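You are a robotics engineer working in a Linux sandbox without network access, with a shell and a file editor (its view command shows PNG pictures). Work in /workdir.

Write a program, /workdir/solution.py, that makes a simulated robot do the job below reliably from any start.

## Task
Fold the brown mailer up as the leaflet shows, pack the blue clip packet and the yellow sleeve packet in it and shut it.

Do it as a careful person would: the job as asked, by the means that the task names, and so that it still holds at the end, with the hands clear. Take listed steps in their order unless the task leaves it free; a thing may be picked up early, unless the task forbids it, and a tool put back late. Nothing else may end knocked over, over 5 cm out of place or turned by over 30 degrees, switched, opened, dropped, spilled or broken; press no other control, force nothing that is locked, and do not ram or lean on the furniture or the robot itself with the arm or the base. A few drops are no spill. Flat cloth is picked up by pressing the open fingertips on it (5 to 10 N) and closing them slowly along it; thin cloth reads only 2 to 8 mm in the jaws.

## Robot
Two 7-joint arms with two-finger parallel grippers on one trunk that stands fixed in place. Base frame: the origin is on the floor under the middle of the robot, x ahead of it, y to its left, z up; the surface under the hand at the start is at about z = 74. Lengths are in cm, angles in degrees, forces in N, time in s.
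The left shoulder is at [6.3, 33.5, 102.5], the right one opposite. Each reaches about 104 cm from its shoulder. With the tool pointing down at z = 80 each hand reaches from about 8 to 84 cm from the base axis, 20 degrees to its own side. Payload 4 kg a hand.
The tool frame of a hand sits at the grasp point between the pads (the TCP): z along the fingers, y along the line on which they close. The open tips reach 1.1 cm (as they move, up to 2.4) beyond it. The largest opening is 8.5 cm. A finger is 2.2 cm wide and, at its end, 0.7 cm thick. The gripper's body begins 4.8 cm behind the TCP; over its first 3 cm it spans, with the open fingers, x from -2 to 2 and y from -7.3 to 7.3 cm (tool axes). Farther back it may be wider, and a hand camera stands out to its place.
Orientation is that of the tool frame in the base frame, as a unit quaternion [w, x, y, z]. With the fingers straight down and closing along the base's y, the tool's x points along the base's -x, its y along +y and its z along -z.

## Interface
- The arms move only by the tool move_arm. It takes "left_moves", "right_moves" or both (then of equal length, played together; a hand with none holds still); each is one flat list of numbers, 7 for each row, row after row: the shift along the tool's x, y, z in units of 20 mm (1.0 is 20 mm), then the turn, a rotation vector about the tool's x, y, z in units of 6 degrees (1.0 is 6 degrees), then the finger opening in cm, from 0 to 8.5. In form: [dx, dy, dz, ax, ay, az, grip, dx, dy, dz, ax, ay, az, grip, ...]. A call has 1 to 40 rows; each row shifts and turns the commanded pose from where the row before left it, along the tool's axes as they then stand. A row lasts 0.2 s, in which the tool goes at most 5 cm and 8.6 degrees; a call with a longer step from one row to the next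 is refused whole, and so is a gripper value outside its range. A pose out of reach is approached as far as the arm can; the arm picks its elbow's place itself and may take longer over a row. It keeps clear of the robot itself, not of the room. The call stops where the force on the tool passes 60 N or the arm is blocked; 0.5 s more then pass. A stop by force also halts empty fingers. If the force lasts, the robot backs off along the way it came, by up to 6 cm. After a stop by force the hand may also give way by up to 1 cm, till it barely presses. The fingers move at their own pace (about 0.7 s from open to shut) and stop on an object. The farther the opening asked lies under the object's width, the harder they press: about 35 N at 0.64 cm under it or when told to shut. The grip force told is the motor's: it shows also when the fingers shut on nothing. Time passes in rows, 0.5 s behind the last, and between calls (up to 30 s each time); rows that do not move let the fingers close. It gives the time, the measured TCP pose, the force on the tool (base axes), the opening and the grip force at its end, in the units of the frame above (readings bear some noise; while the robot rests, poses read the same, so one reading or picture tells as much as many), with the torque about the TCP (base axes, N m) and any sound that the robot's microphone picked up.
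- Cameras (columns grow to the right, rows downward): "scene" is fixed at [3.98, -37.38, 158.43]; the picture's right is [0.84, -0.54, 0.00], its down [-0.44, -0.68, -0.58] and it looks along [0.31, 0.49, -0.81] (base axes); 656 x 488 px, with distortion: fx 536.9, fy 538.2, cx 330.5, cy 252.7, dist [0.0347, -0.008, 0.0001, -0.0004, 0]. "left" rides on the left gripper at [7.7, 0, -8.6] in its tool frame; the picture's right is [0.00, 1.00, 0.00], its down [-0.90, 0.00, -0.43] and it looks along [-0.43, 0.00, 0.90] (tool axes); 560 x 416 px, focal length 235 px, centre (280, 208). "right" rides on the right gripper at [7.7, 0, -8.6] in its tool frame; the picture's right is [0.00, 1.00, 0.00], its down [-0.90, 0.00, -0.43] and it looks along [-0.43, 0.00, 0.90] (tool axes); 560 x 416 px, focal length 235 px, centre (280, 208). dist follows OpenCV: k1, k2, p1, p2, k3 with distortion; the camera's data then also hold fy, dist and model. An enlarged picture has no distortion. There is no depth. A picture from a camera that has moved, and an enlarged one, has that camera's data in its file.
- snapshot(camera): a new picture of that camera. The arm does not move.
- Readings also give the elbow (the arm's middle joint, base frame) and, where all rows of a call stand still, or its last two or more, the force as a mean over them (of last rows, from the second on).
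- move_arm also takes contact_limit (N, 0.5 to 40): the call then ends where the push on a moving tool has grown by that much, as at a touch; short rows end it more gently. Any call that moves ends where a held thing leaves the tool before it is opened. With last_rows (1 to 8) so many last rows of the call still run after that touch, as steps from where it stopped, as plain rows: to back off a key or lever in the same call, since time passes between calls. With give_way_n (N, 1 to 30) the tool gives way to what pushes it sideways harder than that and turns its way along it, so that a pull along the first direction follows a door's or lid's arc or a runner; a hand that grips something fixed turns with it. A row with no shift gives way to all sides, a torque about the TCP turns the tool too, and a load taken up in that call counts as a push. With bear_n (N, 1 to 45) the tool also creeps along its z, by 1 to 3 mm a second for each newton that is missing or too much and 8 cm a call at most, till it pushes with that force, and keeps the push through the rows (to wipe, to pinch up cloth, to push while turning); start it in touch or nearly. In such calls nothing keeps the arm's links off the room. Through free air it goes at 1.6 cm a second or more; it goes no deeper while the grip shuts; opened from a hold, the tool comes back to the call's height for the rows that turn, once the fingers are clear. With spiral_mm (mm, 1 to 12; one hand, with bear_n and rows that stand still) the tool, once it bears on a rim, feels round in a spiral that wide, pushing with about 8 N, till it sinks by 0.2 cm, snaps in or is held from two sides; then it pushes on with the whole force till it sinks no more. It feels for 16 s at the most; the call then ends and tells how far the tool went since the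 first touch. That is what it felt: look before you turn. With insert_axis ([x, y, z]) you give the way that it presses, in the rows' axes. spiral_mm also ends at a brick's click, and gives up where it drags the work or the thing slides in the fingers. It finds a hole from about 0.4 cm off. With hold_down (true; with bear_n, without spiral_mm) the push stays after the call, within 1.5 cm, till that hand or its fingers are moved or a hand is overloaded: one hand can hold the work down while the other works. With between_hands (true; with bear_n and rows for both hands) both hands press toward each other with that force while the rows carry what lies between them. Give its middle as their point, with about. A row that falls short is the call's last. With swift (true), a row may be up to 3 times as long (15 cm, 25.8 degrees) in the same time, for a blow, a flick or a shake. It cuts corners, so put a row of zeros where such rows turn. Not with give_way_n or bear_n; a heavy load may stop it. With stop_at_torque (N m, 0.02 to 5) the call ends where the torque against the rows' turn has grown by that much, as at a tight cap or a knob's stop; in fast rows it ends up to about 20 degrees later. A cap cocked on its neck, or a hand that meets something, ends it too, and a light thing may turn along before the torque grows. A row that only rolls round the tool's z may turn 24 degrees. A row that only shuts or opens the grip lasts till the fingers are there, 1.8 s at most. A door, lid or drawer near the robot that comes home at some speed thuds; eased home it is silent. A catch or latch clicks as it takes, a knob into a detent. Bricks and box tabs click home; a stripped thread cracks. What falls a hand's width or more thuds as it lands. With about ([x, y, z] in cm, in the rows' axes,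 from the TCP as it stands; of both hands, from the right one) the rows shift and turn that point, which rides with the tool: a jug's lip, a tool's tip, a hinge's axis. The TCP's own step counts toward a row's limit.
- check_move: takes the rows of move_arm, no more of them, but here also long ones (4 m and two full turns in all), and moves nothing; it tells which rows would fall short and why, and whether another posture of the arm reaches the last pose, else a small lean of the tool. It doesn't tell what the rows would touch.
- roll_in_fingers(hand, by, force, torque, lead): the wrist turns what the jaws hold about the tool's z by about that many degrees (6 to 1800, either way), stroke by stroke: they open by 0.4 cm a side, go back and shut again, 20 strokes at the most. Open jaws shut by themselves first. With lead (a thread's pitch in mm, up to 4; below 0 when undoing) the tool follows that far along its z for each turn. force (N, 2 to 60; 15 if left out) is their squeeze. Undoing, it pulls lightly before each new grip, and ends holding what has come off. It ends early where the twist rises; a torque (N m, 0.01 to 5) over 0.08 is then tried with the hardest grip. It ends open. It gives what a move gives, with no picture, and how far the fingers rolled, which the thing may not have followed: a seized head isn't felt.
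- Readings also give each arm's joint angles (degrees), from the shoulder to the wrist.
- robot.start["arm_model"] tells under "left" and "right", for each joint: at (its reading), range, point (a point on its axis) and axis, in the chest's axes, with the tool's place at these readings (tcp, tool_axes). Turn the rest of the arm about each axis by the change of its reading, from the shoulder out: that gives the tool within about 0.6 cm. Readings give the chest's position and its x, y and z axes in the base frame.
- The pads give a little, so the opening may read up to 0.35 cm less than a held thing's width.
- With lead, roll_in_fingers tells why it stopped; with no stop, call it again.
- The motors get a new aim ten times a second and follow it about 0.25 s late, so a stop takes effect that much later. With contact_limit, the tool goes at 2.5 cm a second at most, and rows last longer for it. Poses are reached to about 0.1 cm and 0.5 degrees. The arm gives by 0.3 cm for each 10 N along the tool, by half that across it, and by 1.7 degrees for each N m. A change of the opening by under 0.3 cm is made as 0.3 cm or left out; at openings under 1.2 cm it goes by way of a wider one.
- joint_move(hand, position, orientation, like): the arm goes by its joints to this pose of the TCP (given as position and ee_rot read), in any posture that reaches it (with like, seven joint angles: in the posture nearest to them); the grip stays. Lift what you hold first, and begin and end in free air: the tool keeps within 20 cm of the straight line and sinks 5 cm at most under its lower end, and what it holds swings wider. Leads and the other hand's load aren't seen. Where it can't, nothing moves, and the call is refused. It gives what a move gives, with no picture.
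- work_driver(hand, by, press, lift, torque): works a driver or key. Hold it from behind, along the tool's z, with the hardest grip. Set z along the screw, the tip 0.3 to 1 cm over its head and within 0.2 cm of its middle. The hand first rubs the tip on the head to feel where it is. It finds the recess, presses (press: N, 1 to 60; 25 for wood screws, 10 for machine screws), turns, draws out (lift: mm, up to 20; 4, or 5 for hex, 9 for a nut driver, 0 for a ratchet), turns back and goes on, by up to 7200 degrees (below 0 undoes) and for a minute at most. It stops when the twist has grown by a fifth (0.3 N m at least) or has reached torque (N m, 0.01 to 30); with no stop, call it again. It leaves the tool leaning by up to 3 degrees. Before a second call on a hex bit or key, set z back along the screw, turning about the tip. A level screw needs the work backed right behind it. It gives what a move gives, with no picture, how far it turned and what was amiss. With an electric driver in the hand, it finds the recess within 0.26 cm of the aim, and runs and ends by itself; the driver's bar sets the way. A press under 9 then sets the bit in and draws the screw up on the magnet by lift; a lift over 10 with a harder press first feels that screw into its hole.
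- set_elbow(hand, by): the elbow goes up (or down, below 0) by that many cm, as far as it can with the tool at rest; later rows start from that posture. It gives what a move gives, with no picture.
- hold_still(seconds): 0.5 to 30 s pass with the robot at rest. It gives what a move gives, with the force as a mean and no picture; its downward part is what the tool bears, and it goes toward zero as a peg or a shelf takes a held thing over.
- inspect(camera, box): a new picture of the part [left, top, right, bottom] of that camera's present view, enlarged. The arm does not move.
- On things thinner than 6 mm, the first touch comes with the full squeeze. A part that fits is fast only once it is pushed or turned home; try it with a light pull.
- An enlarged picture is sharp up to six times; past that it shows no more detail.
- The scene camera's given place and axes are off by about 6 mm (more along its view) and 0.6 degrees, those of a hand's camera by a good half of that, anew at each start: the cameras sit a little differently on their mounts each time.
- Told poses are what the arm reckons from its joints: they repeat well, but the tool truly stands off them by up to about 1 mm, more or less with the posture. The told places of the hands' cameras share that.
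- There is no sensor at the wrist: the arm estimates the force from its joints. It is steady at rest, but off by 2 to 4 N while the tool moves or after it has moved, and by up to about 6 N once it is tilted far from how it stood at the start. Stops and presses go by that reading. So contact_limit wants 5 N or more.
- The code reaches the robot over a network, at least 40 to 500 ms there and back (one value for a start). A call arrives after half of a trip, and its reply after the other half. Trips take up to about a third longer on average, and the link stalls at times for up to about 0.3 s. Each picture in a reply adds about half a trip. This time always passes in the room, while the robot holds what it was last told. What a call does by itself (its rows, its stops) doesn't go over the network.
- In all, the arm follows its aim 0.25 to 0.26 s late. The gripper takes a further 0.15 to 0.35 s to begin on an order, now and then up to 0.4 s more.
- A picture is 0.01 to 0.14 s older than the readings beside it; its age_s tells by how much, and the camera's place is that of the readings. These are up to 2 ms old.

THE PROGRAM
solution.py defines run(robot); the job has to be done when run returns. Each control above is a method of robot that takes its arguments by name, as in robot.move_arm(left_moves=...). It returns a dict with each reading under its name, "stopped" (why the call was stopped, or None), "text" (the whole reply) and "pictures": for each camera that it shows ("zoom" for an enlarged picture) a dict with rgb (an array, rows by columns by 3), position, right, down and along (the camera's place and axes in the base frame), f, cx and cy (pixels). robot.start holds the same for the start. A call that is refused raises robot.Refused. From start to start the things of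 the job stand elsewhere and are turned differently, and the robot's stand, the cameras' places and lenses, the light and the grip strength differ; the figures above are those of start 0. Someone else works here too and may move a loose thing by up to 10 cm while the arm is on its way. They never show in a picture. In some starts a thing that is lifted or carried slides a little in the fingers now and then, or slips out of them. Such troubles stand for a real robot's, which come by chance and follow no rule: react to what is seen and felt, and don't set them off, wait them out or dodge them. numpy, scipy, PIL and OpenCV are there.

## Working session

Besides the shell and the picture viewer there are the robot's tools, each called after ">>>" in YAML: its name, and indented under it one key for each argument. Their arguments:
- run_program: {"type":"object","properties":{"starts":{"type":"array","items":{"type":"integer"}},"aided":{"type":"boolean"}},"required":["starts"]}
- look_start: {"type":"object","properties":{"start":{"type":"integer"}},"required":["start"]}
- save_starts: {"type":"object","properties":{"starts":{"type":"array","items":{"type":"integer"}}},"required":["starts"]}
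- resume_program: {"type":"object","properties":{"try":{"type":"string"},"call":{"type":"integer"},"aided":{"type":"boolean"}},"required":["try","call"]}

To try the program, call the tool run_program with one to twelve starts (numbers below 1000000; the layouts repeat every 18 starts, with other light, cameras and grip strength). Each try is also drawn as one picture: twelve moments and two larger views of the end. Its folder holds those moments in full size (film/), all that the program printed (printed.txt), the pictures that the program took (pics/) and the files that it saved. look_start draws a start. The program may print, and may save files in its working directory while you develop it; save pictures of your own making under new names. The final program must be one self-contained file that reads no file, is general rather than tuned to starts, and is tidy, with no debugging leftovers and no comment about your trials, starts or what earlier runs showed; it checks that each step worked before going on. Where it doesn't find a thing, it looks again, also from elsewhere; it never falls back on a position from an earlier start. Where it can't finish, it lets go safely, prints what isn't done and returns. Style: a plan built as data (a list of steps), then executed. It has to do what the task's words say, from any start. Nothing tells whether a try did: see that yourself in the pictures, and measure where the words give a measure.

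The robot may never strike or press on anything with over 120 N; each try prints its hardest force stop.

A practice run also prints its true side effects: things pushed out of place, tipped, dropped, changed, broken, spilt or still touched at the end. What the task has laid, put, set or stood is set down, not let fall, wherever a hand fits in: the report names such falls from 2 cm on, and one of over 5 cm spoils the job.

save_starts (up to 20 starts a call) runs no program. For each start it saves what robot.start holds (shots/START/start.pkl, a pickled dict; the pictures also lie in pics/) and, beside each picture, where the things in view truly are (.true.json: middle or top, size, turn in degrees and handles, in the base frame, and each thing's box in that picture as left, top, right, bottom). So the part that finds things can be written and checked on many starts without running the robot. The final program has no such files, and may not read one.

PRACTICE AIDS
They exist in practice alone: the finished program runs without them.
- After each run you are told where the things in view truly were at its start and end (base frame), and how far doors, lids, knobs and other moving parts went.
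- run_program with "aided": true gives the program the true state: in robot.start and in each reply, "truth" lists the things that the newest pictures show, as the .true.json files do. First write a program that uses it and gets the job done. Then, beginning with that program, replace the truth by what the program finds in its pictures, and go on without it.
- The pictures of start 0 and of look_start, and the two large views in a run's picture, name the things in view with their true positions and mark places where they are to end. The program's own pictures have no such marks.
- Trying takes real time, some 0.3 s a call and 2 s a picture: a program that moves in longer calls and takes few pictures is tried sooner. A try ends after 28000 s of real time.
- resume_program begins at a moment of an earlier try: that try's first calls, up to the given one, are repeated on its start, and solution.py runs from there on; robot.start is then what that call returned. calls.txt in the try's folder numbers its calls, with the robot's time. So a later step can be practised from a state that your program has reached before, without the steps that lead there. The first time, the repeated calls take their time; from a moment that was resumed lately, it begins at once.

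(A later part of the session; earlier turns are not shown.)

>>> run_program:
  starts: [54,56,62,64,67,71,72,75,79,83]
  aided: true

```text
start 54: the program ran to its end; ended at 801 s after 364 calls; force stops 0; side effects: none; picture: runs/063_start54/film.png
truly, at the start (base frame, cm): brown mailer middle [30.0, 19.8, 74.1], turned -79.0 degrees; blue clip packet middle [33.2, -23.7, 76.2], turned 140.0 degrees; brown mailer inside top [30.4, 19.9, 74.3], turned -79.0 degrees; yellow sleeve packet middle [39.0, -16.8, 76.2], turned 140.0 degrees; brown mailer lid middle [45.8, 22.8, 74.1], turned to -0.0 degrees (shut 90.0, open 0.0); brown mailer tuck flap middle [53.2, 24.2, 74.1], turned to -0.0 degrees (shut 90.0, open 0.0); brown mailer left lid wing middle [44.0, 32.5, 74.1], turned to 0.0 degrees (shut 90.0, open 0.0); brown mailer back wall middle [38.0, 21.3, 74.1], turned to -0.0 degrees (shut 90.0, open 0.0); spares work board middle [36.7, -19.5, 74.7], turned 140.0 degrees; brown mailer right lid wing middle [47.6, 13.1, 74.1], turned to 0.0 degrees (shut 90.0, open 0.0); brown mailer left back ear middle [35.9, 31.9, 74.1], turned to 0.0 degrees (shut 90.0, open 0.0); brown mailer right back ear middle [39.8, 10.7, 74.1], turned to 0.0 degrees (shut 90.0, open 0.0); brown mailer left outer wall middle [27.9, 31.4, 74.1], turned to -0.0 degrees (shut 90.0, open 0.0); mailer leaflet middle [73.8, 10.4, 87.3], turned -95.0 degrees; brown mailer left wall top middle [27.3, 34.7, 74.1], turned to -0.0 degrees (shut 90.0, open 0.0); brown mailer right outer wall middle [32.2, 8.2, 74.1], turned to -0.0 degrees (shut 90.0, open 0.0)
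truly, at the end (base frame, cm): brown mailer left wall top middle [35.1, 35.0, 80.0], turned to 93.3 degrees (shut 90.0, open 0.0); brown mailer right wall top middle [38.5, 18.4, 80.0], turned to 92.1 degrees (shut 90.0, open 0.0); brown mailer left outer wall middle [35.0, 35.4, 77.1], turned to 89.5 degrees (shut 90.0, open 0.0); brown mailer left lid wing middle [35.4, 33.9, 77.7], turned to 99.0 degrees (shut 90.0, open 0.0); brown mailer left inner wall middle [35.1, 34.7, 77.1], turned to 86.0 degrees (shut 90.0, open 0.0); brown mailer right lid wing middle [38.4, 19.5, 77.7], turned to 99.1 degrees (shut 90.0, open 0.0); brown mailer right outer wall middle [38.6, 18.0, 77.1], turned to 89.5 degrees (shut 90.0, open 0.0); brown mailer right inner wall middle [38.5, 18.7, 77.2], turned to 87.2 degrees (shut 90.0, open 0.0); brown mailer lid middle [36.8, 26.7, 79.8], turned to 91.5 degrees (shut 90.0, open 0.0); brown mailer front wall middle [31.7, 25.6, 77.1], turned to 89.2 degrees (shut 90.0, open 0.0); brown mailer tuck flap middle [32.0, 25.7, 77.0], turned to 88.1 degrees (shut 90.0, open 0.0); brown mailer back wall middle [41.8, 27.7, 77.1], turned to 91.2 degrees (shut 90.0, open 0.0); mailer leaflet middle [73.8, 10.4, 87.3], turned -95.0 degrees; spares work board middle [36.7, -19.5, 74.7], turned 140.0 degrees
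truly, parts that move: brown mailer lid turns from 90 (shut) to 0 (open) degrees: -0 at the start, -76.1 to 91.5 on the way, 91.5 at the end; brown mailer tuck flap turns from 90 (shut) to 0 (open) degrees: -0 at the start, -0 to 110.9 on the way, 88.1 at the end; brown mailer left lid wing turns from 90 (shut) to 0 (open) degrees: 0 at the start, 0 to 167.1 on the way, 99 at the end; brown mailer back wall turns from 90 (shut) to 0 (open) degrees: -0 at the start, -0 to 160.7 on the way, 91.2 at the end; brown mailer right lid wing turns from 90 (shut) to 0 (open) degrees: 0 at the start, 0 to 167 on the way, 99.1 at the end; brown mailer left back ear turns from 90 (shut) to 0 (open) degrees: 0 at the start, -76.7 to 165.4 on the way, 89.7 at the end; brown mailer right back ear turns from 90 (shut) to 0 (open) degrees: 0 at the start, -76.7 to 161.2 on the way, 89.5 at the end; brown mailer left outer wall turns from 90 (shut) to 0 (open) degrees: -0 at the start, -0 to 90.5 on the way, 89.5 at the end
The mailer is folded, packed and shut.

start 56: the program ran to its end; ended at 701 s after 372 calls; force stops 0; side effects: none; picture: runs/063_start56/film.png
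truly, at the start (base frame, cm): brown mailer middle [38.6, 18.3, 74.1], turned -117.0 degrees; blue clip packet middle [49.5, -25.7, 76.2], turned 154.0 degrees; brown mailer inside top [39.0, 18.2, 74.3], turned -117.0 degrees; yellow sleeve packet middle [53.5, -17.6, 76.2], turned 154.0 degrees; brown mailer left inner wall middle [46.9, 34.6, 74.1], turned to -0.0 degrees (shut 90.0, open 0.0); brown mailer left back ear middle [50.6, 24.3, 74.1], turned to 0.0 degrees (shut 90.0, open 0.0); brown mailer left wall top middle [45.4, 31.8, 74.1], turned to -0.0 degrees (shut 90.0, open 0.0); brown mailer left outer wall middle [43.9, 28.9, 74.1], turned to -0.0 degrees (shut 90.0, open 0.0); spares work board middle [52.0, -20.8, 74.7], turned 154.0 degrees; mailer leaflet middle [74.9, 25.4, 87.3], turned -75.0 degrees; brown mailer left lid wing middle [57.4, 19.8, 74.1], turned to 0.0 degrees (shut 90.0, open 0.0); brown mailer left front ear middle [36.4, 31.5, 74.1], turned to -0.0 degrees (shut 90.0, open 0.0); brown mailer back wall middle [45.8, 14.7, 74.1], turned to -0.0 degrees (shut 90.0, open 0.0); brown mailer lid middle [52.9, 11.1, 74.1], turned to -0.0 degrees (shut 90.0, open 0.0); brown mailer right lid wing middle [48.5, 2.3, 74.1], turned to 0.0 degrees (shut 90.0, open 0.0); brown mailer front wall middle [31.4, 22.0, 74.1], turned to 0.0 degrees (shut 90.0, open 0.0)
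truly, at the end (base frame, cm): brown mailer left wall top middle [42.0, 28.6, 80.0], turned to 93.9 degrees (shut 90.0, open 0.0); brown mailer right wall top middle [44.0, 11.7, 80.0], turned to 91.5 degrees (shut 90.0, open 0.0); brown mailer left outer wall middle [41.9, 29.0, 77.1], turned to 89.6 degrees (shut 90.0, open 0.0); brown mailer left lid wing middle [42.2, 27.5, 77.7], turned to 99.7 degrees (shut 90.0, open 0.0); brown mailer left inner wall middle [42.0, 28.3, 77.1], turned to 85.3 degrees (shut 90.0, open 0.0); brown mailer right outer wall middle [44.0, 11.4, 77.1], turned to 89.5 degrees (shut 90.0, open 0.0); brown mailer right lid wing middle [44.0, 12.9, 77.7], turned to 99.4 degrees (shut 90.0, open 0.0); brown mailer right inner wall middle [44.0, 12.1, 77.2], turned to 87.8 degrees (shut 90.0, open 0.0); brown mailer lid middle [43.0, 20.2, 79.8], turned to 91.4 degrees (shut 90.0, open 0.0); brown mailer front wall middle [37.8, 19.6, 77.1], turned to 89.3 degrees (shut 90.0, open 0.0); brown mailer tuck flap middle [38.1, 19.6, 77.0], turned to 88.2 degrees (shut 90.0, open 0.0); brown mailer back wall middle [48.0, 20.8, 77.1], turned to 91.2 degrees (shut 90.0, open 0.0); spares work board middle [52.0, -20.8, 74.7], turned 154.0 degrees; mailer leaflet middle [75.0, 24.8, 87.3], turned -75.0 degrees
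truly, parts that move: brown mailer left inner wall turns from 90 (shut) to 0 (open) degrees: -0 at the start, -0.2 to 108.7 on the way, 85.3 at the end; brown mailer left back ear turns from 90 (shut) to 0 (open) degrees: 0 at the start, -77.2 to 163.6 on the way, 89.6 at the end; brown mailer left wall top turns from 90 (shut) to 0 (open) degrees: -0 at the start, -0 to 98.1 on the way, 93.9 at the end; brown mailer left outer wall turns from 90 (shut) to 0 (open) degrees: -0 at the start, -0 to 90.6 on the way, 89.6 at the end; brown mailer left lid wing turns from 90 (shut) to 0 (open) degrees: 0 at the start, 0 to 168.1 on the way, 99.7 at the end; brown mailer left front ear turns from 90 (shut) to 0 (open) degrees: -0 at the start, -47.8 to 163.6 on the way, 89.6 at the end; brown mailer back wall turns from 90 (shut) to 0 (open) degrees: -0 at the start, -0 to 160.8 on the way, 91.2 at the end; brown mailer lid turns from 90 (shut) to 0 (open) degrees: -0 at the start, -77.9 to 91.4 on the way, 91.4 at the end
Could not pack the blue packet this time: the right hand lost what it held
The mailer is folded, packed and shut.

start 62: the program ran to its end; ended at 688 s after 336 calls; force stops 0; side effects: none; picture: runs/063_start62/film.png
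truly, at the start (base frame, cm): brown mailer middle [41.0, 20.7, 74.1], turned -60.0 degrees; blue clip packet middle [51.3, -23.7, 76.2], turned -131.0 degrees; brown mailer inside top [41.3, 20.9, 74.3], turned -60.0 degrees; yellow sleeve packet middle [44.5, -17.8, 76.2], turned -131.0 degrees; brown mailer left lid wing middle [49.9, 37.3, 74.1], turned to 0.0 degrees (shut 90.0, open 0.0); brown mailer lid middle [54.9, 28.8, 74.1], turned to -0.0 degrees (shut 90.0, open 0.0); brown mailer tuck flap middle [61.4, 32.6, 74.1], turned to -0.0 degrees (shut 90.0, open 0.0); brown mailer left back ear middle [42.5, 34.0, 74.1], turned to 0.0 degrees (shut 90.0, open 0.0); spares work board middle [47.1, -20.1, 74.7], turned -131.0 degrees; brown mailer back wall middle [48.0, 24.8, 74.1], turned to -0.0 degrees (shut 90.0, open 0.0); brown mailer right lid wing middle [59.8, 20.3, 74.1], turned to 0.0 degrees (shut 90.0, open 0.0); brown mailer left outer wall middle [35.1, 30.9, 74.1], turned to -0.0 degrees (shut 90.0, open 0.0); brown mailer left wall top middle [33.4, 33.7, 74.1], turned to -0.0 degrees (shut 90.0, open 0.0); brown mailer right back ear middle [53.3, 15.4, 74.1], turned to 0.0 degrees (shut 90.0, open 0.0); brown mailer left inner wall middle [31.8, 36.5, 74.1], turned to -0.0 degrees (shut 90.0, open 0.0); brown mailer right outer wall middle [46.9, 10.5, 74.1], turned to -0.0 degrees (shut 90.0, open 0.0)
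truly, at the end (base frame, cm): brown mailer left wall top middle [42.2, 28.9, 80.0], turned to 94.2 degrees (shut 90.0, open 0.0); brown mailer right wall top middle [44.2, 11.9, 80.0], turned to 92.1 degrees (shut 90.0, open 0.0); brown mailer left outer wall middle [42.1, 29.2, 77.1], turned to 89.6 degrees (shut 90.0, open 0.0); brown mailer left lid wing middle [42.4, 27.6, 77.8], turned to 102.2 degrees (shut 90.0, open 0.0); brown mailer left inner wall middle [42.2, 28.5, 77.1], turned to 85.1 degrees (shut 90.0, open 0.0); brown mailer right lid wing middle [44.2, 13.1, 77.7], turned to 99.7 degrees (shut 90.0, open 0.0); brown mailer right outer wall middle [44.2, 11.6, 77.1], turned to 89.5 degrees (shut 90.0, open 0.0); brown mailer right inner wall middle [44.1, 12.3, 77.2], turned to 87.2 degrees (shut 90.0, open 0.0); brown mailer lid middle [43.2, 20.4, 79.9], turned to 91.2 degrees (shut 90.0, open 0.0); brown mailer tuck flap middle [38.3, 19.8, 77.1], turned to 88.4 degrees (shut 90.0, open 0.0); brown mailer front wall middle [38.0, 19.8, 77.1], turned to 89.3 degrees (shut 90.0, open 0.0); brown mailer back wall middle [48.2, 21.0, 77.1], turned to 91.0 degrees (shut 90.0, open 0.0); spares work board middle [47.1, -20.1, 74.7], turned -131.0 degrees; mailer leaflet middle [78.2, 7.4, 87.3], turned -95.0 degrees
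truly, parts that move: brown mailer left lid wing turns from 90 (shut) to 0 (open) degrees: 0 at the start, 0 to 172 on the way, 102.2 at the end; brown mailer lid turns from 90 (shut) to 0 (open) degrees: -0 at the start, -78.2 to 91.2 on the way, 91.2 at the end; brown mailer tuck flap turns from 90 (shut) to 0 (open) degrees: -0 at the start, -0 to 110.9 on the way, 88.4 at the end; brown mailer left back ear turns from 90 (shut) to 0 (open) degrees: 0 at the start, -77.4 to 164.6 on the way, 89.9 at the end; brown mailer back wall turns from 90 (shut) to 0 (open) degrees: -0 at the start, -0 to 160.9 on the way, 91 at the end; brown mailer right lid wing turns from 90 (shut) to 0 (open) degrees: 0 at the start, 0 to 168.4 on the way, 99.7 at the end; brown mailer left outer wall turns from 90 (shut) to 0 (open) degrees: -0 at the start, -0 to 90.6 on the way, 89.6 at the end; brown mailer left wall top turns from 90 (shut) to 0 (open) degrees: -0 at the start, -0 to 99 on the way, 94.2 at the end
The mailer is folded, packed and shut.

start 64: the program ran to its end; ended at 1419 s after 683 calls; force stops 0; side effects: none; picture: runs/063_start64/film.png
truly, at the start (base frame, cm): brown mailer middle [39.0, 18.7, 74.1], turned -91.0 degrees; blue clip packet middle [45.9, -17.6, 76.2], turned -109.0 degrees; brown mailer inside top [39.4, 18.6, 74.3], turned -91.0 degrees; yellow sleeve packet middle [37.4, -14.7, 76.2], turned -109.0 degrees; brown mailer left lid wing middle [55.2, 28.3, 74.1], turned to 0.0 degrees (shut 90.0, open 0.0); brown mailer left back ear middle [47.1, 29.3, 74.1], turned to 0.0 degrees (shut 90.0, open 0.0); spares work board middle [40.7, -15.8, 74.7], turned -109.0 degrees; brown mailer left wall top middle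 [39.2, 33.7, 74.1], turned to -0.0 degrees (shut 90.0, open 0.0); brown mailer left inner wall middle [39.3, 36.9, 74.1], turned to -0.0 degrees (shut 90.0, open 0.0); brown mailer left outer wall middle [39.2, 30.5, 74.1], turned to -0.0 degrees (shut 90.0, open 0.0); brown mailer lid middle [55.1, 18.4, 74.1], turned to -0.0 degrees (shut 90.0, open 0.0); brown mailer back wall middle [47.2, 18.5, 74.1], turned to -0.0 degrees (shut 90.0, open 0.0); brown mailer tuck flap middle [62.6, 18.3, 74.1], turned to -0.0 degrees (shut 90.0, open 0.0); brown mailer right inner wall middle [38.8, 0.4, 74.1], turned to -0.0 degrees (shut 90.0, open 0.0); brown mailer left front ear middle [31.2, 29.5, 74.1], turned to -0.0 degrees (shut 90.0, open 0.0); brown mailer right wall top middle [38.8, 3.6, 74.1], turned to -0.0 degrees (shut 90.0, open 0.0)
truly, at the end (base frame, cm): brown mailer middle [64.4, 23.3, 74.1], turned -73.0 degrees; blue clip packet middle [62.6, 26.3, 75.1], turned 16.0 degrees; brown mailer inside top [64.8, 23.5, 74.3], turned -73.0 degrees; yellow sleeve packet middle [64.8, 18.6, 75.1], turned 17.0 degrees; brown mailer left lid wing middle [62.0, 30.3, 81.3], turned to 98.3 degrees (shut 90.0, open 0.0); brown mailer left wall top middle [61.9, 31.5, 80.0], turned to 92.5 degrees (shut 90.0, open 0.0); brown mailer tuck flap middle [59.1, 21.7, 86.0], turned to 32.1 degrees (shut 90.0, open 0.0); mailer leaflet middle [80.8, 6.6, 87.3], turned -104.0 degrees; brown mailer right lid wing middle [66.4, 16.1, 81.2], turned to 95.4 degrees (shut 90.0, open 0.0); brown mailer right wall top middle [66.9, 15.2, 80.1], turned to 88.1 degrees (shut 90.0, open 0.0); brown mailer lid middle [65.4, 23.7, 83.0], turned to 53.6 degrees (shut 90.0, open 0.0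); brown mailer left outer wall middle [61.8, 31.8, 77.1], turned to 89.5 degrees (shut 90.0, open 0.0); brown mailer left inner wall middle [62.0, 31.1, 77.2], turned to 86.8 degrees (shut 90.0, open 0.0); brown mailer right outer wall middle [67.0, 14.9, 77.1], turned to 89.5 degrees (shut 90.0, open 0.0); brown mailer front wall middle [59.5, 21.8, 77.1], turned to 90.4 degrees (shut 90.0, open 0.0); brown mailer back wall middle [69.3, 24.9, 77.1], turned to 90.6 degrees (shut 90.0, open 0.0)
truly, parts that move: brown mailer left lid wing turns from 90 (shut) to 0 (open) degrees: 0 at the start, 0 to 167.6 on the way, 98.3 at the end; brown mailer left back ear turns from 90 (shut) to 0 (open) degrees: 0 at the start, -76.6 to 165.9 on the way, 89.4 at the end; brown mailer left wall top turns from 90 (shut) to 0 (open) degrees: -0 at the start, -0 to 99.5 on the way, 92.5 at the end; brown mailer left inner wall turns from 90 (shut) to 0 (open) degrees: -0 at the start, -0.2 to 108.3 on the way, 86.8 at the end; brown mailer left outer wall turns from 90 (shut) to 0 (open) degrees: -0 at the start, -0 to 90.6 on the way, 89.5 at the end; brown mailer lid turns from 90 (shut) to 0 (open) degrees: -0 at the start, -77.2 to 88.1 on the way, 53.6 at the end; brown mailer back wall turns from 90 (shut) to 0 (open) degrees: -0 at the start, -0 to 160.6 on the way, 90.6 at the end; brown mailer tuck flap turns from 90 (shut) to 0 (open) degrees: -0 at the start, -0 to 104.4 on the way, 32.1 at the end
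 short
Could not make room for the lid this time: the right hand stopped: it fell short
While drawing back: the right hand stopped: it fell short
While drawing back: the right hand stopped: it fell short
While drawing back: the right hand stopped: it fell short
Could not make room for the lid this time: the right hand stopped: it fell short
While drawing back: the right hand stopped: it fell short
While drawing back: the right hand stopped: it fell short
Could not make room for the lid this time: the right hand stopped: it fell short
While drawing back: the right hand stopped: it fell short
While drawing back: the right hand stopped: it fell short
While drawing back: the right hand stopped: it fell short
Could not fold the flap this time: the right hand stopped: it fell short
While drawing back: the right hand stopped: it fell short
Could not make room for the lid this time: the right hand stopped: it fell short
While drawing back: the right hand stopped: it fell short
While drawing back: the right hand stopped: it fell short
While drawing back: the right hand stopped: it fell short
Could not make room for the lid this time: the right hand stopped: it fell short
While drawing back: the right hand stopped: it fell short
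Could not make room for the lid this time: the right hand stopped: it fell short
While drawing back: the right hand stopped: it fell short
While drawing back: the right hand stopped: it fell short
While drawing back: the right hand stopped: it fell short
Could not fold the flap this time: the right hand stopped: it fell short
While drawing back: the right hand stopped: it fell short
Could not make room for the lid this time: the right hand stopped: it fell short
While drawing back: the right hand stopped: it fell short
While drawing back: the right hand stopped: it fell short
While drawing back: the right hand stopped: it fell short
Could not make room for the lid this time: the right hand stopped: it fell short
While drawing back: the right hand stopped: it fell short
Could not make room for the lid this time: the right hand stopped: it fell short
While drawing back: the right hand stopped: it fell short
While drawing back: the right hand stopped: it fell short
While drawing back: the right hand stopped: it fell short
Could not fold the flap this time: the right hand stopped: it fell short
While drawing back: the right hand stopped: it fell short
Could not shut the lid this time: the right hand stopped: it fell short
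Not done: shut the lid

start 67: the program ran to its end; ended at 648 s after 329 calls; force stops 0; side effects: none; picture: runs/063_start67/film.png
truly, at the start (base frame, cm): brown mailer middle [46.1, 16.7, 74.1], turned -70.0 degrees; blue clip packet middle [46.8, -24.0, 76.2], turned -123.0 degrees; brown mailer inside top [46.5, 16.8, 74.3], turned -70.0 degrees; yellow sleeve packet middle [39.2, -19.1, 76.2], turned -123.0 degrees; spares work board middle [42.2, -21.0, 74.7], turned -123.0 degrees; brown mailer right inner wall middle [52.3, -0.6, 74.1], turned to -0.0 degrees (shut 90.0, open 0.0); brown mailer front wall middle [38.5, 13.9, 74.1], turned to 0.0 degrees (shut 90.0, open 0.0); brown mailer left front ear middle [35.0, 24.1, 74.1], turned to -0.0 degrees (shut 90.0, open 0.0); brown mailer left outer wall middle [42.2, 27.8, 74.1], turned to -0.0 degrees (shut 90.0, open 0.0); brown mailer right wall top middle [51.2, 2.5, 74.1], turned to -0.0 degrees (shut 90.0, open 0.0); brown mailer left wall top middle [41.1, 30.9, 74.1], turned to -0.0 degrees (shut 90.0, open 0.0); brown mailer back wall middle [53.8, 19.4, 74.1], turned to -0.0 degrees (shut 90.0, open 0.0); brown mailer left back ear middle [50.0, 29.5, 74.1], turned to 0.0 degrees (shut 90.0, open 0.0); brown mailer left inner wall middle [40.0, 33.9, 74.1], turned to -0.0 degrees (shut 90.0, open 0.0); brown mailer right front ear middle [42.3, 3.9, 74.1], turned to -0.0 degrees (shut 90.0, open 0.0); brown mailer right outer wall middle [50.1, 5.5, 74.1], turned to -0.0 degrees (shut 90.0, open 0.0)
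truly, at the end (base frame, cm): brown mailer left wall top middle [47.8, 24.8, 80.0], turned to 93.8 degrees (shut 90.0, open 0.0); brown mailer right wall top middle [49.5, 7.8, 80.0], turned to 91.9 degrees (shut 90.0, open 0.0); brown mailer left lid wing middle [48.0, 23.6, 77.8], turned to 99.5 degrees (shut 90.0, open 0.0); brown mailer left outer wall middle [47.7, 25.1, 77.1], turned to 89.6 degrees (shut 90.0, open 0.0); brown mailer left inner wall middle [47.8, 24.4, 77.1], turned to 85.5 degrees (shut 90.0, open 0.0); brown mailer right lid wing middle [49.4, 9.0, 77.8], turned to 100.3 degrees (shut 90.0, open 0.0); brown mailer right outer wall middle [49.5, 7.5, 77.1], turned to 89.5 degrees (shut 90.0, open 0.0); brown mailer right inner wall middle [49.4, 8.2, 77.2], turned to 87.4 degrees (shut 90.0, open 0.0); brown mailer lid middle [48.7, 16.3, 79.9], turned to 90.5 degrees (shut 90.0, open 0.0); brown mailer tuck flap middle [43.8, 15.8, 77.2], turned to 89.0 degrees (shut 90.0, open 0.0); brown mailer front wall middle [43.5, 15.8, 77.1], turned to 89.3 degrees (shut 90.0, open 0.0); brown mailer back wall middle [53.7, 16.8, 77.1], turned to 91.1 degrees (shut 90.0, open 0.0); spares work board middle [42.2, -21.0, 74.7], turned -123.0 degrees; mailer leaflet middle [83.2, 17.7, 87.3], turned -97.0 degrees
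truly, parts that move: brown mailer right inner wall turns from 90 (shut) to 0 (open) degrees: -0 at the start, -0.1 to 109.3 on the way, 87.4 at the end; brown mailer front wall turns from 90 (shut) to 0 (open) degrees: 0 at the start, 0 to 151.7 on the way, 89.3 at the end; brown mailer left front ear turns from 90 (shut) to 0 (open) degrees: -0 at the start, -46.9 to 164.7 on the way, 90 at the end; brown mailer left outer wall turns from 90 (shut) to 0 (open) degrees: -0 at the start, -0 to 90.6 on the way, 89.6 at the end; brown mailer right wall top turns from 90 (shut) to 0 (open) degrees: -0 at the start, -0 to 97.9 on the way, 91.9 at the end; brown mailer left wall top turns from 90 (shut) to 0 (open) degrees: -0 at the start, -0 to 99 on the way, 93.8 at the end; brown mailer back wall turns from 90 (shut) to 0 (open) degrees: -0 at the start, -0 to 160.5 on the way, 91.1 at the end; brown mailer left back ear turns from 90 (shut) to 0 (open) degrees: 0 at the start, -76 to 164.9 on the way, 90.1 at the end
The mailer is folded, packed and shut.

start 71: the program ran to its end; ended at 681 s after 356 calls; force stops 0; side effects: none; picture: runs/063_start71/film.png
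truly, at the start (base frame, cm): brown mailer middle [32.4, 18.3, 74.1], turned -119.0 degrees; blue clip packet middle [39.9, -20.6, 76.2], turned 78.0 degrees; brown mailer inside top [32.7, 18.1, 74.3], turned -119.0 degrees; yellow sleeve packet middle [48.7, -22.5, 76.2], turned 78.0 degrees; brown mailer left lid wing middle [51.2, 19.0, 74.1], turned to 0.0 degrees (shut 90.0, open 0.0); brown mailer left back ear middle [44.6, 23.8, 74.1], turned to 0.0 degrees (shut 90.0, open 0.0); brown mailer lid middle [46.4, 10.4, 74.1], turned to -0.0 degrees (shut 90.0, open 0.0); spares work board middle [45.3, -21.7, 74.7], turned 78.0 degrees; brown mailer back wall middle [39.5, 14.3, 74.1], turned to -0.0 degrees (shut 90.0, open 0.0); brown mailer tuck flap middle [53.0, 6.8, 74.1], turned to -0.0 degrees (shut 90.0, open 0.0); brown mailer left outer wall middle [38.1, 28.6, 74.1], turned to -0.0 degrees (shut 90.0, open 0.0); brown mailer left wall top middle [39.7, 31.4, 74.1], turned to -0.0 degrees (shut 90.0, open 0.0); brown mailer left inner wall middle [41.3, 34.2, 74.1], turned to -0.0 degrees (shut 90.0, open 0.0); brown mailer right lid wing middle [41.6, 1.8, 74.1], turned to 0.0 degrees (shut 90.0, open 0.0); brown mailer right back ear middle [34.1, 5.0, 74.1], turned to 0.0 degrees (shut 90.0, open 0.0); brown mailer left front ear middle [30.7, 31.5, 74.1], turned to -0.0 degrees (shut 90.0, open 0.0)
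truly, at the end (base frame, cm): brown mailer left wall top middle [39.0, 33.2, 80.0], turned to 94.2 degrees (shut 90.0, open 0.0); brown mailer right wall top middle [41.2, 16.3, 80.0], turned to 91.4 degrees (shut 90.0, open 0.0); brown mailer left outer wall middle [38.9, 33.5, 77.1], turned to 89.6 degrees (shut 90.0, open 0.0); brown mailer left lid wing middle [39.3, 32.0, 77.7], turned to 98.9 degrees (shut 90.0, open 0.0); brown mailer left inner wall middle [39.0, 32.8, 77.1], turned to 85.1 degrees (shut 90.0, open 0.0); brown mailer right outer wall middle [41.3, 15.9, 77.1], turned to 89.5 degrees (shut 90.0, open 0.0); brown mailer right lid wing middle [41.2, 17.4, 77.7], turned to 99.5 degrees (shut 90.0, open 0.0); brown mailer right inner wall middle [41.2, 16.6, 77.2], turned to 87.9 degrees (shut 90.0, open 0.0); brown mailer lid middle [40.2, 24.7, 79.8], turned to 91.5 degrees (shut 90.0, open 0.0); brown mailer front wall middle [35.0, 24.0, 77.1], turned to 89.3 degrees (shut 90.0, open 0.0); brown mailer tuck flap middle [35.3, 24.1, 77.0], turned to 88.0 degrees (shut 90.0, open 0.0); brown mailer back wall middle [45.2, 25.4, 77.1], turned to 91.1 degrees (shut 90.0, open 0.0); mailer leaflet middle [74.6, -2.6, 87.3], turned -93.0 degrees; spares work board middle [45.3, -21.7, 74.7], turned 78.0 degrees; orange work t-shirt middle [60.4, 65.9, 78.0], its own corners (two of the hem, then the upper outer ends) [[60.6, 77.6, 74.7], [61.5, 64.0, 74.1], [49.7, 75.7, 74.5], [67.0, 73.7, 74.1]], the middle of its top edge [58.4, 53.0, 75.0], 13% lying open
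truly, parts that move: brown mailer left lid wing turns from 90 (shut) to 0 (open) degrees: 0 at the start, 0 to 167.4 on the way, 98.9 at the end; brown mailer left back ear turns from 90 (shut) to 0 (open) degrees: 0 at the start, -76.3 to 166.5 on the way, 90 at the end; brown mailer lid turns from 90 (shut) to 0 (open) degrees: -0 at the start, -78.6 to 91.5 on the way, 91.5 at the end; brown mailer back wall turns from 90 (shut) to 0 (open) degrees: -0 at the start, -0 to 160.5 on the way, 91.1 at the end; brown mailer tuck flap turns from 90 (shut) to 0 (open) degrees: -0 at the start, -0 to 109.9 on the way, 88 at the end; brown mailer left outer wall turns from 90 (shut) to 0 (open) degrees: -0 at the start, -0 to 90.6 on the way, 89.6 at the end; brown mailer left wall top turns from 90 (shut) to 0 (open) degrees: -0 at the start, -0 to 98.8 on the way, 94.2 at the end; brown mailer left inner wall turns from 90 (shut) to 0 (open) degrees: -0 at the start, -0.2 to 105.4 on the way, 85.1 at the end
The mailer is folded, packed and shut.

start 72: the program ran to its end; ended at 699 s after 364 calls; force stops 0; side effects: none; picture: runs/063_start72/film.png
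truly, at the start (base frame, cm): brown mailer middle [30.0, 19.8, 74.1], turned -79.0 degrees; blue clip packet middle [33.2, -23.7, 76.2], turned 140.0 degrees; brown mailer inside top [30.4, 19.9, 74.3], turned -79.0 degrees; yellow sleeve packet middle [39.0, -16.8, 76.2], turned 140.0 degrees; brown mailer lid middle [45.8, 22.8, 74.1], turned to -0.0 degrees (shut 90.0, open 0.0); brown mailer tuck flap middle [53.2, 24.2, 74.1], turned to -0.0 degrees (shut 90.0, open 0.0); brown mailer right lid wing middle [47.6, 13.1, 74.1], turned to 0.0 degrees (shut 90.0, open 0.0); brown mailer left lid wing middle [44.0, 32.5, 74.1], turned to 0.0 degrees (shut 90.0, open 0.0); brown mailer back wall middle [38.0, 21.3, 74.1], turned to -0.0 degrees (shut 90.0, open 0.0); brown mailer right back ear middle [39.8, 10.7, 74.1], turned to 0.0 degrees (shut 90.0, open 0.0); brown mailer left back ear middle [35.9, 31.9, 74.1], turned to 0.0 degrees (shut 90.0, open 0.0); mailer leaflet middle [73.8, 10.4, 87.3], turned -95.0 degrees; spares work board middle [36.7, -19.5, 74.7], turned 140.0 degrees; brown mailer right outer wall middle [32.2, 8.2, 74.1], turned to -0.0 degrees (shut 90.0, open 0.0); brown mailer left outer wall middle [27.9, 31.4, 74.1], turned to -0.0 degrees (shut 90.0, open 0.0); brown mailer right wall top middle [32.8, 5.0, 74.1], turned to -0.0 degrees (shut 90.0, open 0.0)
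truly, at the end (base frame, cm): brown mailer left wall top middle [35.5, 34.7, 80.0], turned to 94.2 degrees (shut 90.0, open 0.0); brown mailer right wall top middle [38.7, 17.9, 80.0], turned to 91.6 degrees (shut 90.0, open 0.0); brown mailer left outer wall middle [35.5, 35.0, 77.1], turned to 89.6 degrees (shut 90.0, open 0.0); brown mailer left lid wing middle [35.9, 33.5, 77.7], turned to 100.1 degrees (shut 90.0, open 0.0); brown mailer left inner wall middle [35.6, 34.3, 77.1], turned to 85.0 degrees (shut 90.0, open 0.0); brown mailer right outer wall middle [38.8, 17.6, 77.1], turned to 89.5 degrees (shut 90.0, open 0.0); brown mailer right lid wing middle [38.6, 19.1, 77.7], turned to 99.8 degrees (shut 90.0, open 0.0); brown mailer right inner wall middle [38.7, 18.3, 77.2], turned to 87.7 degrees (shut 90.0, open 0.0); brown mailer lid middle [37.2, 26.3, 79.8], turned to 91.5 degrees (shut 90.0, open 0.0); brown mailer front wall middle [32.0, 25.3, 77.1], turned to 89.3 degrees (shut 90.0, open 0.0); brown mailer tuck flap middle [32.3, 25.4, 77.0], turned to 88.1 degrees (shut 90.0, open 0.0); brown mailer back wall middle [42.1, 27.2, 77.1], turned to 91.1 degrees (shut 90.0, open 0.0); mailer leaflet middle [73.8, 10.4, 87.3], turned -95.0 degrees; spares work board middle [36.7, -19.5, 74.7], turned 140.0 degrees
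truly, parts that move: brown mailer lid turns from 90 (shut) to 0 (open) degrees: -0 at the start, -77.1 to 91.5 on the way, 91.5 at the end; brown mailer tuck flap turns from 90 (shut) to 0 (open) degrees: -0 at the start, -0 to 109.7 on the way, 88.1 at the end; brown mailer right lid wing turns from 90 (shut) to 0 (open) degrees: 0 at the start, 0 to 168.9 on the way, 99.8 at the end; brown mailer left lid wing turns from 90 (shut) to 0 (open) degrees: 0 at the start, 0 to 168.9 on the way, 100.1 at the end; brown mailer back wall turns from 90 (shut) to 0 (open) degrees: -0 at the start, -0 to 160.6 on the way, 91.1 at the end; brown mailer right back ear turns from 90 (shut) to 0 (open) degrees: 0 at the start, -76.7 to 160.1 on the way, 89.5 at the end; brown mailer left back ear turns from 90 (shut) to 0 (open) degrees: 0 at the start, -76.7 to 167.5 on the way, 89.5 at the end; brown mailer right outer wall turns from 90 (shut) to 0 (open) degrees: -0 at the start, -0 to 90.6 on the way, 89.5 at the end
Could not pack the yellow packet this time: something is in the way of the yellow packet
The mailer is folded, packed and shut.

start 75: the program ran to its end; ended at 745 s after 330 calls; force stops 0; side effects: none; picture: runs/063_start75/film.png
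truly, at the start (base frame, cm): brown mailer middle [32.1, 14.6, 74.1], turned -60.0 degrees; blue clip packet middle [36.6, -15.6, 76.2], turned 18.0 degrees; brown mailer inside top [32.5, 14.8, 74.3], turned -60.0 degrees; yellow sleeve packet middle [39.4, -24.2, 76.2], turned 18.0 degrees; spares work board middle [38.3, -20.9, 74.7], turned 18.0 degrees; brown mailer lid middle [46.1, 22.6, 74.1], turned to -0.0 degrees (shut 90.0, open 0.0); brown mailer tuck flap middle [52.6, 26.4, 74.1], turned to -0.0 degrees (shut 90.0, open 0.0); brown mailer left lid wing middle [41.2, 31.1, 74.1], turned to 0.0 degrees (shut 90.0, open 0.0); brown mailer right lid wing middle [51.0, 14.1, 74.1], turned to 0.0 degrees (shut 90.0, open 0.0); brown mailer back wall middle [39.2, 18.6, 74.1], turned to -0.0 degrees (shut 90.0, open 0.0); brown mailer left back ear middle [33.7, 27.9, 74.1], turned to 0.0 degrees (shut 90.0, open 0.0); brown mailer right inner wall middle [41.2, -1.3, 74.1], turned to -0.0 degrees (shut 90.0, open 0.0); brown mailer right back ear middle [44.4, 9.2, 74.1], turned to 0.0 degrees (shut 90.0, open 0.0); brown mailer right wall top middle [39.7, 1.5, 74.1], turned to -0.0 degrees (shut 90.0, open 0.0); brown mailer left outer wall middle [26.3, 24.8, 74.1], turned to -0.0 degrees (shut 90.0, open 0.0); brown mailer right outer wall middle [38.0, 4.4, 74.1], turned to -0.0 degrees (shut 90.0, open 0.0)
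truly, at the end (base frame, cm): brown mailer left wall top middle [35.1, 34.9, 80.0], turned to 94.3 degrees (shut 90.0, open 0.0); brown mailer right wall top middle [38.6, 18.2, 80.0], turned to 91.4 degrees (shut 90.0, open 0.0); brown mailer left outer wall middle [35.0, 35.2, 77.1], turned to 89.6 degrees (shut 90.0, open 0.0); brown mailer left lid wing middle [35.4, 33.7, 77.7], turned to 100.1 degrees (shut 90.0, open 0.0); brown mailer left inner wall middle [35.1, 34.5, 77.1], turned to 85.0 degrees (shut 90.0, open 0.0); brown mailer right outer wall middle [38.7, 17.9, 77.1], turned to 89.5 degrees (shut 90.0, open 0.0); brown mailer right lid wing middle [38.5, 19.3, 77.7], turned to 98.9 degrees (shut 90.0, open 0.0); brown mailer right inner wall middle [38.5, 18.6, 77.2], turned to 87.9 degrees (shut 90.0, open 0.0); brown mailer lid middle [36.9, 26.5, 79.8], turned to 91.4 degrees (shut 90.0, open 0.0); brown mailer front wall middle [31.8, 25.5, 77.1], turned to 89.3 degrees (shut 90.0, open 0.0); brown mailer tuck flap middle [32.1, 25.5, 77.0], turned to 88.2 degrees (shut 90.0, open 0.0); brown mailer back wall middle [41.8, 27.6, 77.1], turned to 91.1 degrees (shut 90.0, open 0.0); mailer leaflet middle [77.3, 8.8, 87.3], turned -83.0 degrees; spares work board middle [38.3, -20.9, 74.7], turned 18.0 degrees
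truly, parts that move: brown mailer lid turns from 90 (shut) to 0 (open) degrees: -0 at the start, -76.7 to 91.4 on the way, 91.4 at the end; brown mailer tuck flap turns from 90 (shut) to 0 (open) degrees: -0 at the start, -0 to 113.8 on the way, 88.2 at the end; brown mailer left lid wing turns from 90 (shut) to 0 (open) degrees: 0 at the start, 0 to 169.2 on the way, 100.1 at the end; brown mailer right lid wing turns from 90 (shut) to 0 (open) degrees: 0 at the start, 0 to 167 on the way, 98.9 at the end; brown mailer back wall turns from 90 (shut) to 0 (open) degrees: -0 at the start, -0 to 160.7 on the way, 91.1 at the end; brown mailer left back ear turns from 90 (shut) to 0 (open) degrees: 0 at the start, -76.8 to 164.5 on the way, 89.5 at the end; brown mailer right inner wall turns from 90 (shut) to 0 (open) degrees: -0 at the start, -0.2 to 109.1 on the way, 87.9 at the end; brown mailer right back ear turns from 90 (shut) to 0 (open) degrees: 0 at the start, -76.8 to 163 on the way, 89.5 at the end
The mailer is folded, packed and shut.

start 79: the program ran to its end; ended at 689 s after 361 calls; force stops 0; side effects: none; picture: runs/063_start79/film.png
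truly, at the start (base frame, cm): brown mailer middle [58.8, 17.3, 74.1], turned -118.0 degrees; blue clip packet middle [68.1, -14.1, 76.2], turned -30.0 degrees; brown mailer inside top [59.1, 17.1, 74.3], turned -118.0 degrees; yellow sleeve packet middle [63.6, -21.9, 76.2], turned -30.0 degrees; brown mailer front wall middle [51.7, 21.1, 74.1], turned to 0.0 degrees (shut 90.0, open 0.0); brown mailer left front ear middle [56.9, 30.5, 74.1], turned to -0.0 degrees (shut 90.0, open 0.0); brown mailer right front ear middle [46.7, 11.6, 74.1], turned to -0.0 degrees (shut 90.0, open 0.0); brown mailer left outer wall middle [64.4, 27.6, 74.1], turned to -0.0 degrees (shut 90.0, open 0.0); brown mailer left wall top middle [65.9, 30.5, 74.1], turned to -0.0 degrees (shut 90.0, open 0.0); brown mailer right outer wall middle [53.2, 6.9, 74.1], turned to -0.0 degrees (shut 90.0, open 0.0); brown mailer left inner wall middle [67.4, 33.3, 74.1], turned to -0.0 degrees (shut 90.0, open 0.0); brown mailer back wall middle [65.9, 13.4, 74.1], turned to -0.0 degrees (shut 90.0, open 0.0); brown mailer right wall top middle [51.6, 4.0, 74.1], turned to -0.0 degrees (shut 90.0, open 0.0); brown mailer right inner wall middle [50.1, 1.2, 74.1], turned to -0.0 degrees (shut 90.0, open 0.0); brown mailer left back ear middle [70.9, 22.9, 74.1], turned to 0.0 degrees (shut 90.0, open 0.0); spares work board middle [65.4, -18.8, 74.7], turned -30.0 degrees
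truly, at the end (base frame, cm): brown mailer left wall top middle [54.1, 20.9, 80.0], turned to 94.0 degrees (shut 90.0, open 0.0); brown mailer right wall top middle [53.3, 3.9, 80.0], turned to 91.4 degrees (shut 90.0, open 0.0); brown mailer left outer wall middle [54.1, 21.3, 77.1], turned to 89.6 degrees (shut 90.0, open 0.0); brown mailer left lid wing middle [54.1, 19.7, 77.7], turned to 101.7 degrees (shut 90.0, open 0.0); brown mailer left inner wall middle [54.0, 20.5, 77.1], turned to 85.3 degrees (shut 90.0, open 0.0); brown mailer right outer wall middle [53.3, 3.6, 77.1], turned to 89.5 degrees (shut 90.0, open 0.0); brown mailer right lid wing middle [53.5, 5.1, 77.7], turned to 100.1 degrees (shut 90.0, open 0.0); brown mailer right inner wall middle [53.3, 4.3, 77.2], turned to 87.9 degrees (shut 90.0, open 0.0); brown mailer lid middle [53.7, 12.4, 79.8], turned to 91.4 degrees (shut 90.0, open 0.0); brown mailer front wall middle [48.5, 12.6, 77.1], turned to 89.3 degrees (shut 90.0, open 0.0); brown mailer tuck flap middle [48.8, 12.6, 77.0], turned to 88.1 degrees (shut 90.0, open 0.0); brown mailer back wall middle [58.8, 12.2, 77.1], turned to 91.1 degrees (shut 90.0, open 0.0); spares work board middle [65.4, -18.8, 74.7], turned -30.0 degrees
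truly, parts that move: brown mailer front wall turns from 90 (shut) to 0 (open) degrees: 0 at the start, 0 to 152.7 on the way, 89.3 at the end; brown mailer left front ear turns from 90 (shut) to 0 (open) degrees: -0 at the start, -50.5 to 162.1 on the way, 89.9 at the end; brown mailer right front ear turns from 90 (shut) to 0 (open) degrees: -0 at the start, -50.5 to 161.2 on the way, 89.4 at the end; brown mailer left outer wall turns from 90 (shut) to 0 (open) degrees: -0 at the start, -0 to 90.6 on the way, 89.6 at the end; brown mailer left wall top turns from 90 (shut) to 0 (open) degrees: -0 at the start, -0 to 99.1 on the way, 94 at the end; brown mailer right outer wall turns from 90 (shut) to 0 (open) degrees: -0 at the start, -0 to 90.6 on the way, 89.5 at the end; brown mailer left inner wall turns from 90 (shut) to 0 (open) degrees: -0 at the start, -0.1 to 98.9 on the way, 85.3 at the end; brown mailer back wall turns from 90 (shut) to 0 (open) degrees: -0 at the start, -0 to 160.7 on the way, 91.1 at the end
The mailer is folded, packed and shut.

start 83: the program ran to its end; ended at 829 s after 392 calls; force stops 0; side effects: none; picture: runs/063_start83/film.png
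truly, at the start (base frame, cm): brown mailer middle [47.0, 21.4, 74.1], turned -93.0 degrees; blue clip packet middle [58.3, -5.3, 76.2], turned -61.0 degrees; brown mailer inside top [47.4, 21.3, 74.3], turned -93.0 degrees; yellow sleeve packet middle [50.5, -9.6, 76.2], turned -61.0 degrees; spares work board middle [53.5, -7.9, 74.7], turned -61.0 degrees; brown mailer right inner wall middle [45.9, 3.1, 74.1], turned to -0.0 degrees (shut 90.0, open 0.0); brown mailer left outer wall middle [47.7, 33.1, 74.1], turned to -0.0 degrees (shut 90.0, open 0.0); brown mailer right wall top middle [46.1, 6.3, 74.1], turned to -0.0 degrees (shut 90.0, open 0.0); brown mailer back wall middle [55.1, 20.9, 74.1], turned to -0.0 degrees (shut 90.0, open 0.0); brown mailer left back ear middle [55.6, 31.6, 74.1], turned to 0.0 degrees (shut 90.0, open 0.0); brown mailer front wall middle [38.9, 21.8, 74.1], turned to 0.0 degrees (shut 90.0, open 0.0); brown mailer left front ear middle [39.7, 32.5, 74.1], turned to -0.0 degrees (shut 90.0, open 0.0); brown mailer left wall top middle [47.9, 36.4, 74.1], turned to -0.0 degrees (shut 90.0, open 0.0); brown mailer left inner wall middle [48.1, 39.6, 74.1], turned to -0.0 degrees (shut 90.0, open 0.0); brown mailer right back ear middle [54.3, 10.2, 74.1], turned to 0.0 degrees (shut 90.0, open 0.0); brown mailer right outer wall middle [46.3, 9.6, 74.1], turned to -0.0 degrees (shut 90.0, open 0.0)
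truly, at the end (base frame, cm): brown mailer left wall top middle [44.3, 26.5, 80.0], turned to 93.9 degrees (shut 90.0, open 0.0); brown mailer right wall top middle [45.6, 9.5, 80.0], turned to 91.4 degrees (shut 90.0, open 0.0); brown mailer left outer wall middle [44.3, 26.8, 77.1], turned to 89.6 degrees (shut 90.0, open 0.0); brown mailer left lid wing middle [44.5, 25.3, 77.7], turned to 99.1 degrees (shut 90.0, open 0.0); brown mailer left inner wall middle [44.3, 26.1, 77.1], turned to 85.4 degrees (shut 90.0, open 0.0); brown mailer right outer wall middle [45.6, 9.2, 77.1], turned to 89.5 degrees (shut 90.0, open 0.0); brown mailer right lid wing middle [45.6, 10.8, 77.7], turned to 102.2 degrees (shut 90.0, open 0.0); brown mailer right inner wall middle [45.5, 9.9, 77.2], turned to 87.9 degrees (shut 90.0, open 0.0); brown mailer lid middle [45.0, 18.0, 79.8], turned to 91.4 degrees (shut 90.0, open 0.0); spares work board middle [53.5, -7.9, 74.7], turned -61.0 degrees; brown mailer front wall middle [39.8, 17.6, 77.1], turned to 89.3 degrees (shut 90.0, open 0.0); brown mailer tuck flap middle [40.1, 17.6, 77.0], turned to 88.1 degrees (shut 90.0, open 0.0); brown mailer back wall middle [50.0, 18.4, 77.1], turned to 91.1 degrees (shut 90.0, open 0.0); mailer leaflet middle [82.8, 10.4, 87.3], turned -97.0 degrees
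truly, parts that move: brown mailer right inner wall turns from 90 (shut) to 0 (open) degrees: -0 at the start, -0.1 to 109 on the way, 87.9 at the end; brown mailer left outer wall turns from 90 (shut) to 0 (open) degrees: -0 at the start, -0 to 90.6 on the way, 89.6 at the end; brown mailer right wall top turns from 90 (shut) to 0 (open) degrees: -0 at the start, -0.1 to 98.6 on the way, 91.4 at the end; brown mailer back wall turns from 90 (shut) to 0 (open) degrees: -0 at the start, -0 to 160.9 on the way, 91.1 at the end; brown mailer left back ear turns from 90 (shut) to 0 (open) degrees: 0 at the start, -77.5 to 165.1 on the way, 90 at the end; brown mailer front wall turns from 90 (shut) to 0 (open) degrees: 0 at the start, 0 to 151.1 on the way, 89.3 at the end; brown mailer left front ear turns from 90 (shut) to 0 (open) degrees: -0 at the start, -45.3 to 164.9 on the way, 90 at the end; brown mailer left wall top turns from 90 (shut) to 0 (open) degrees: -0 at the start, -0.1 to 98.3 on the way, 93.9 at the end
The mailer is folded, packed and shut.
```

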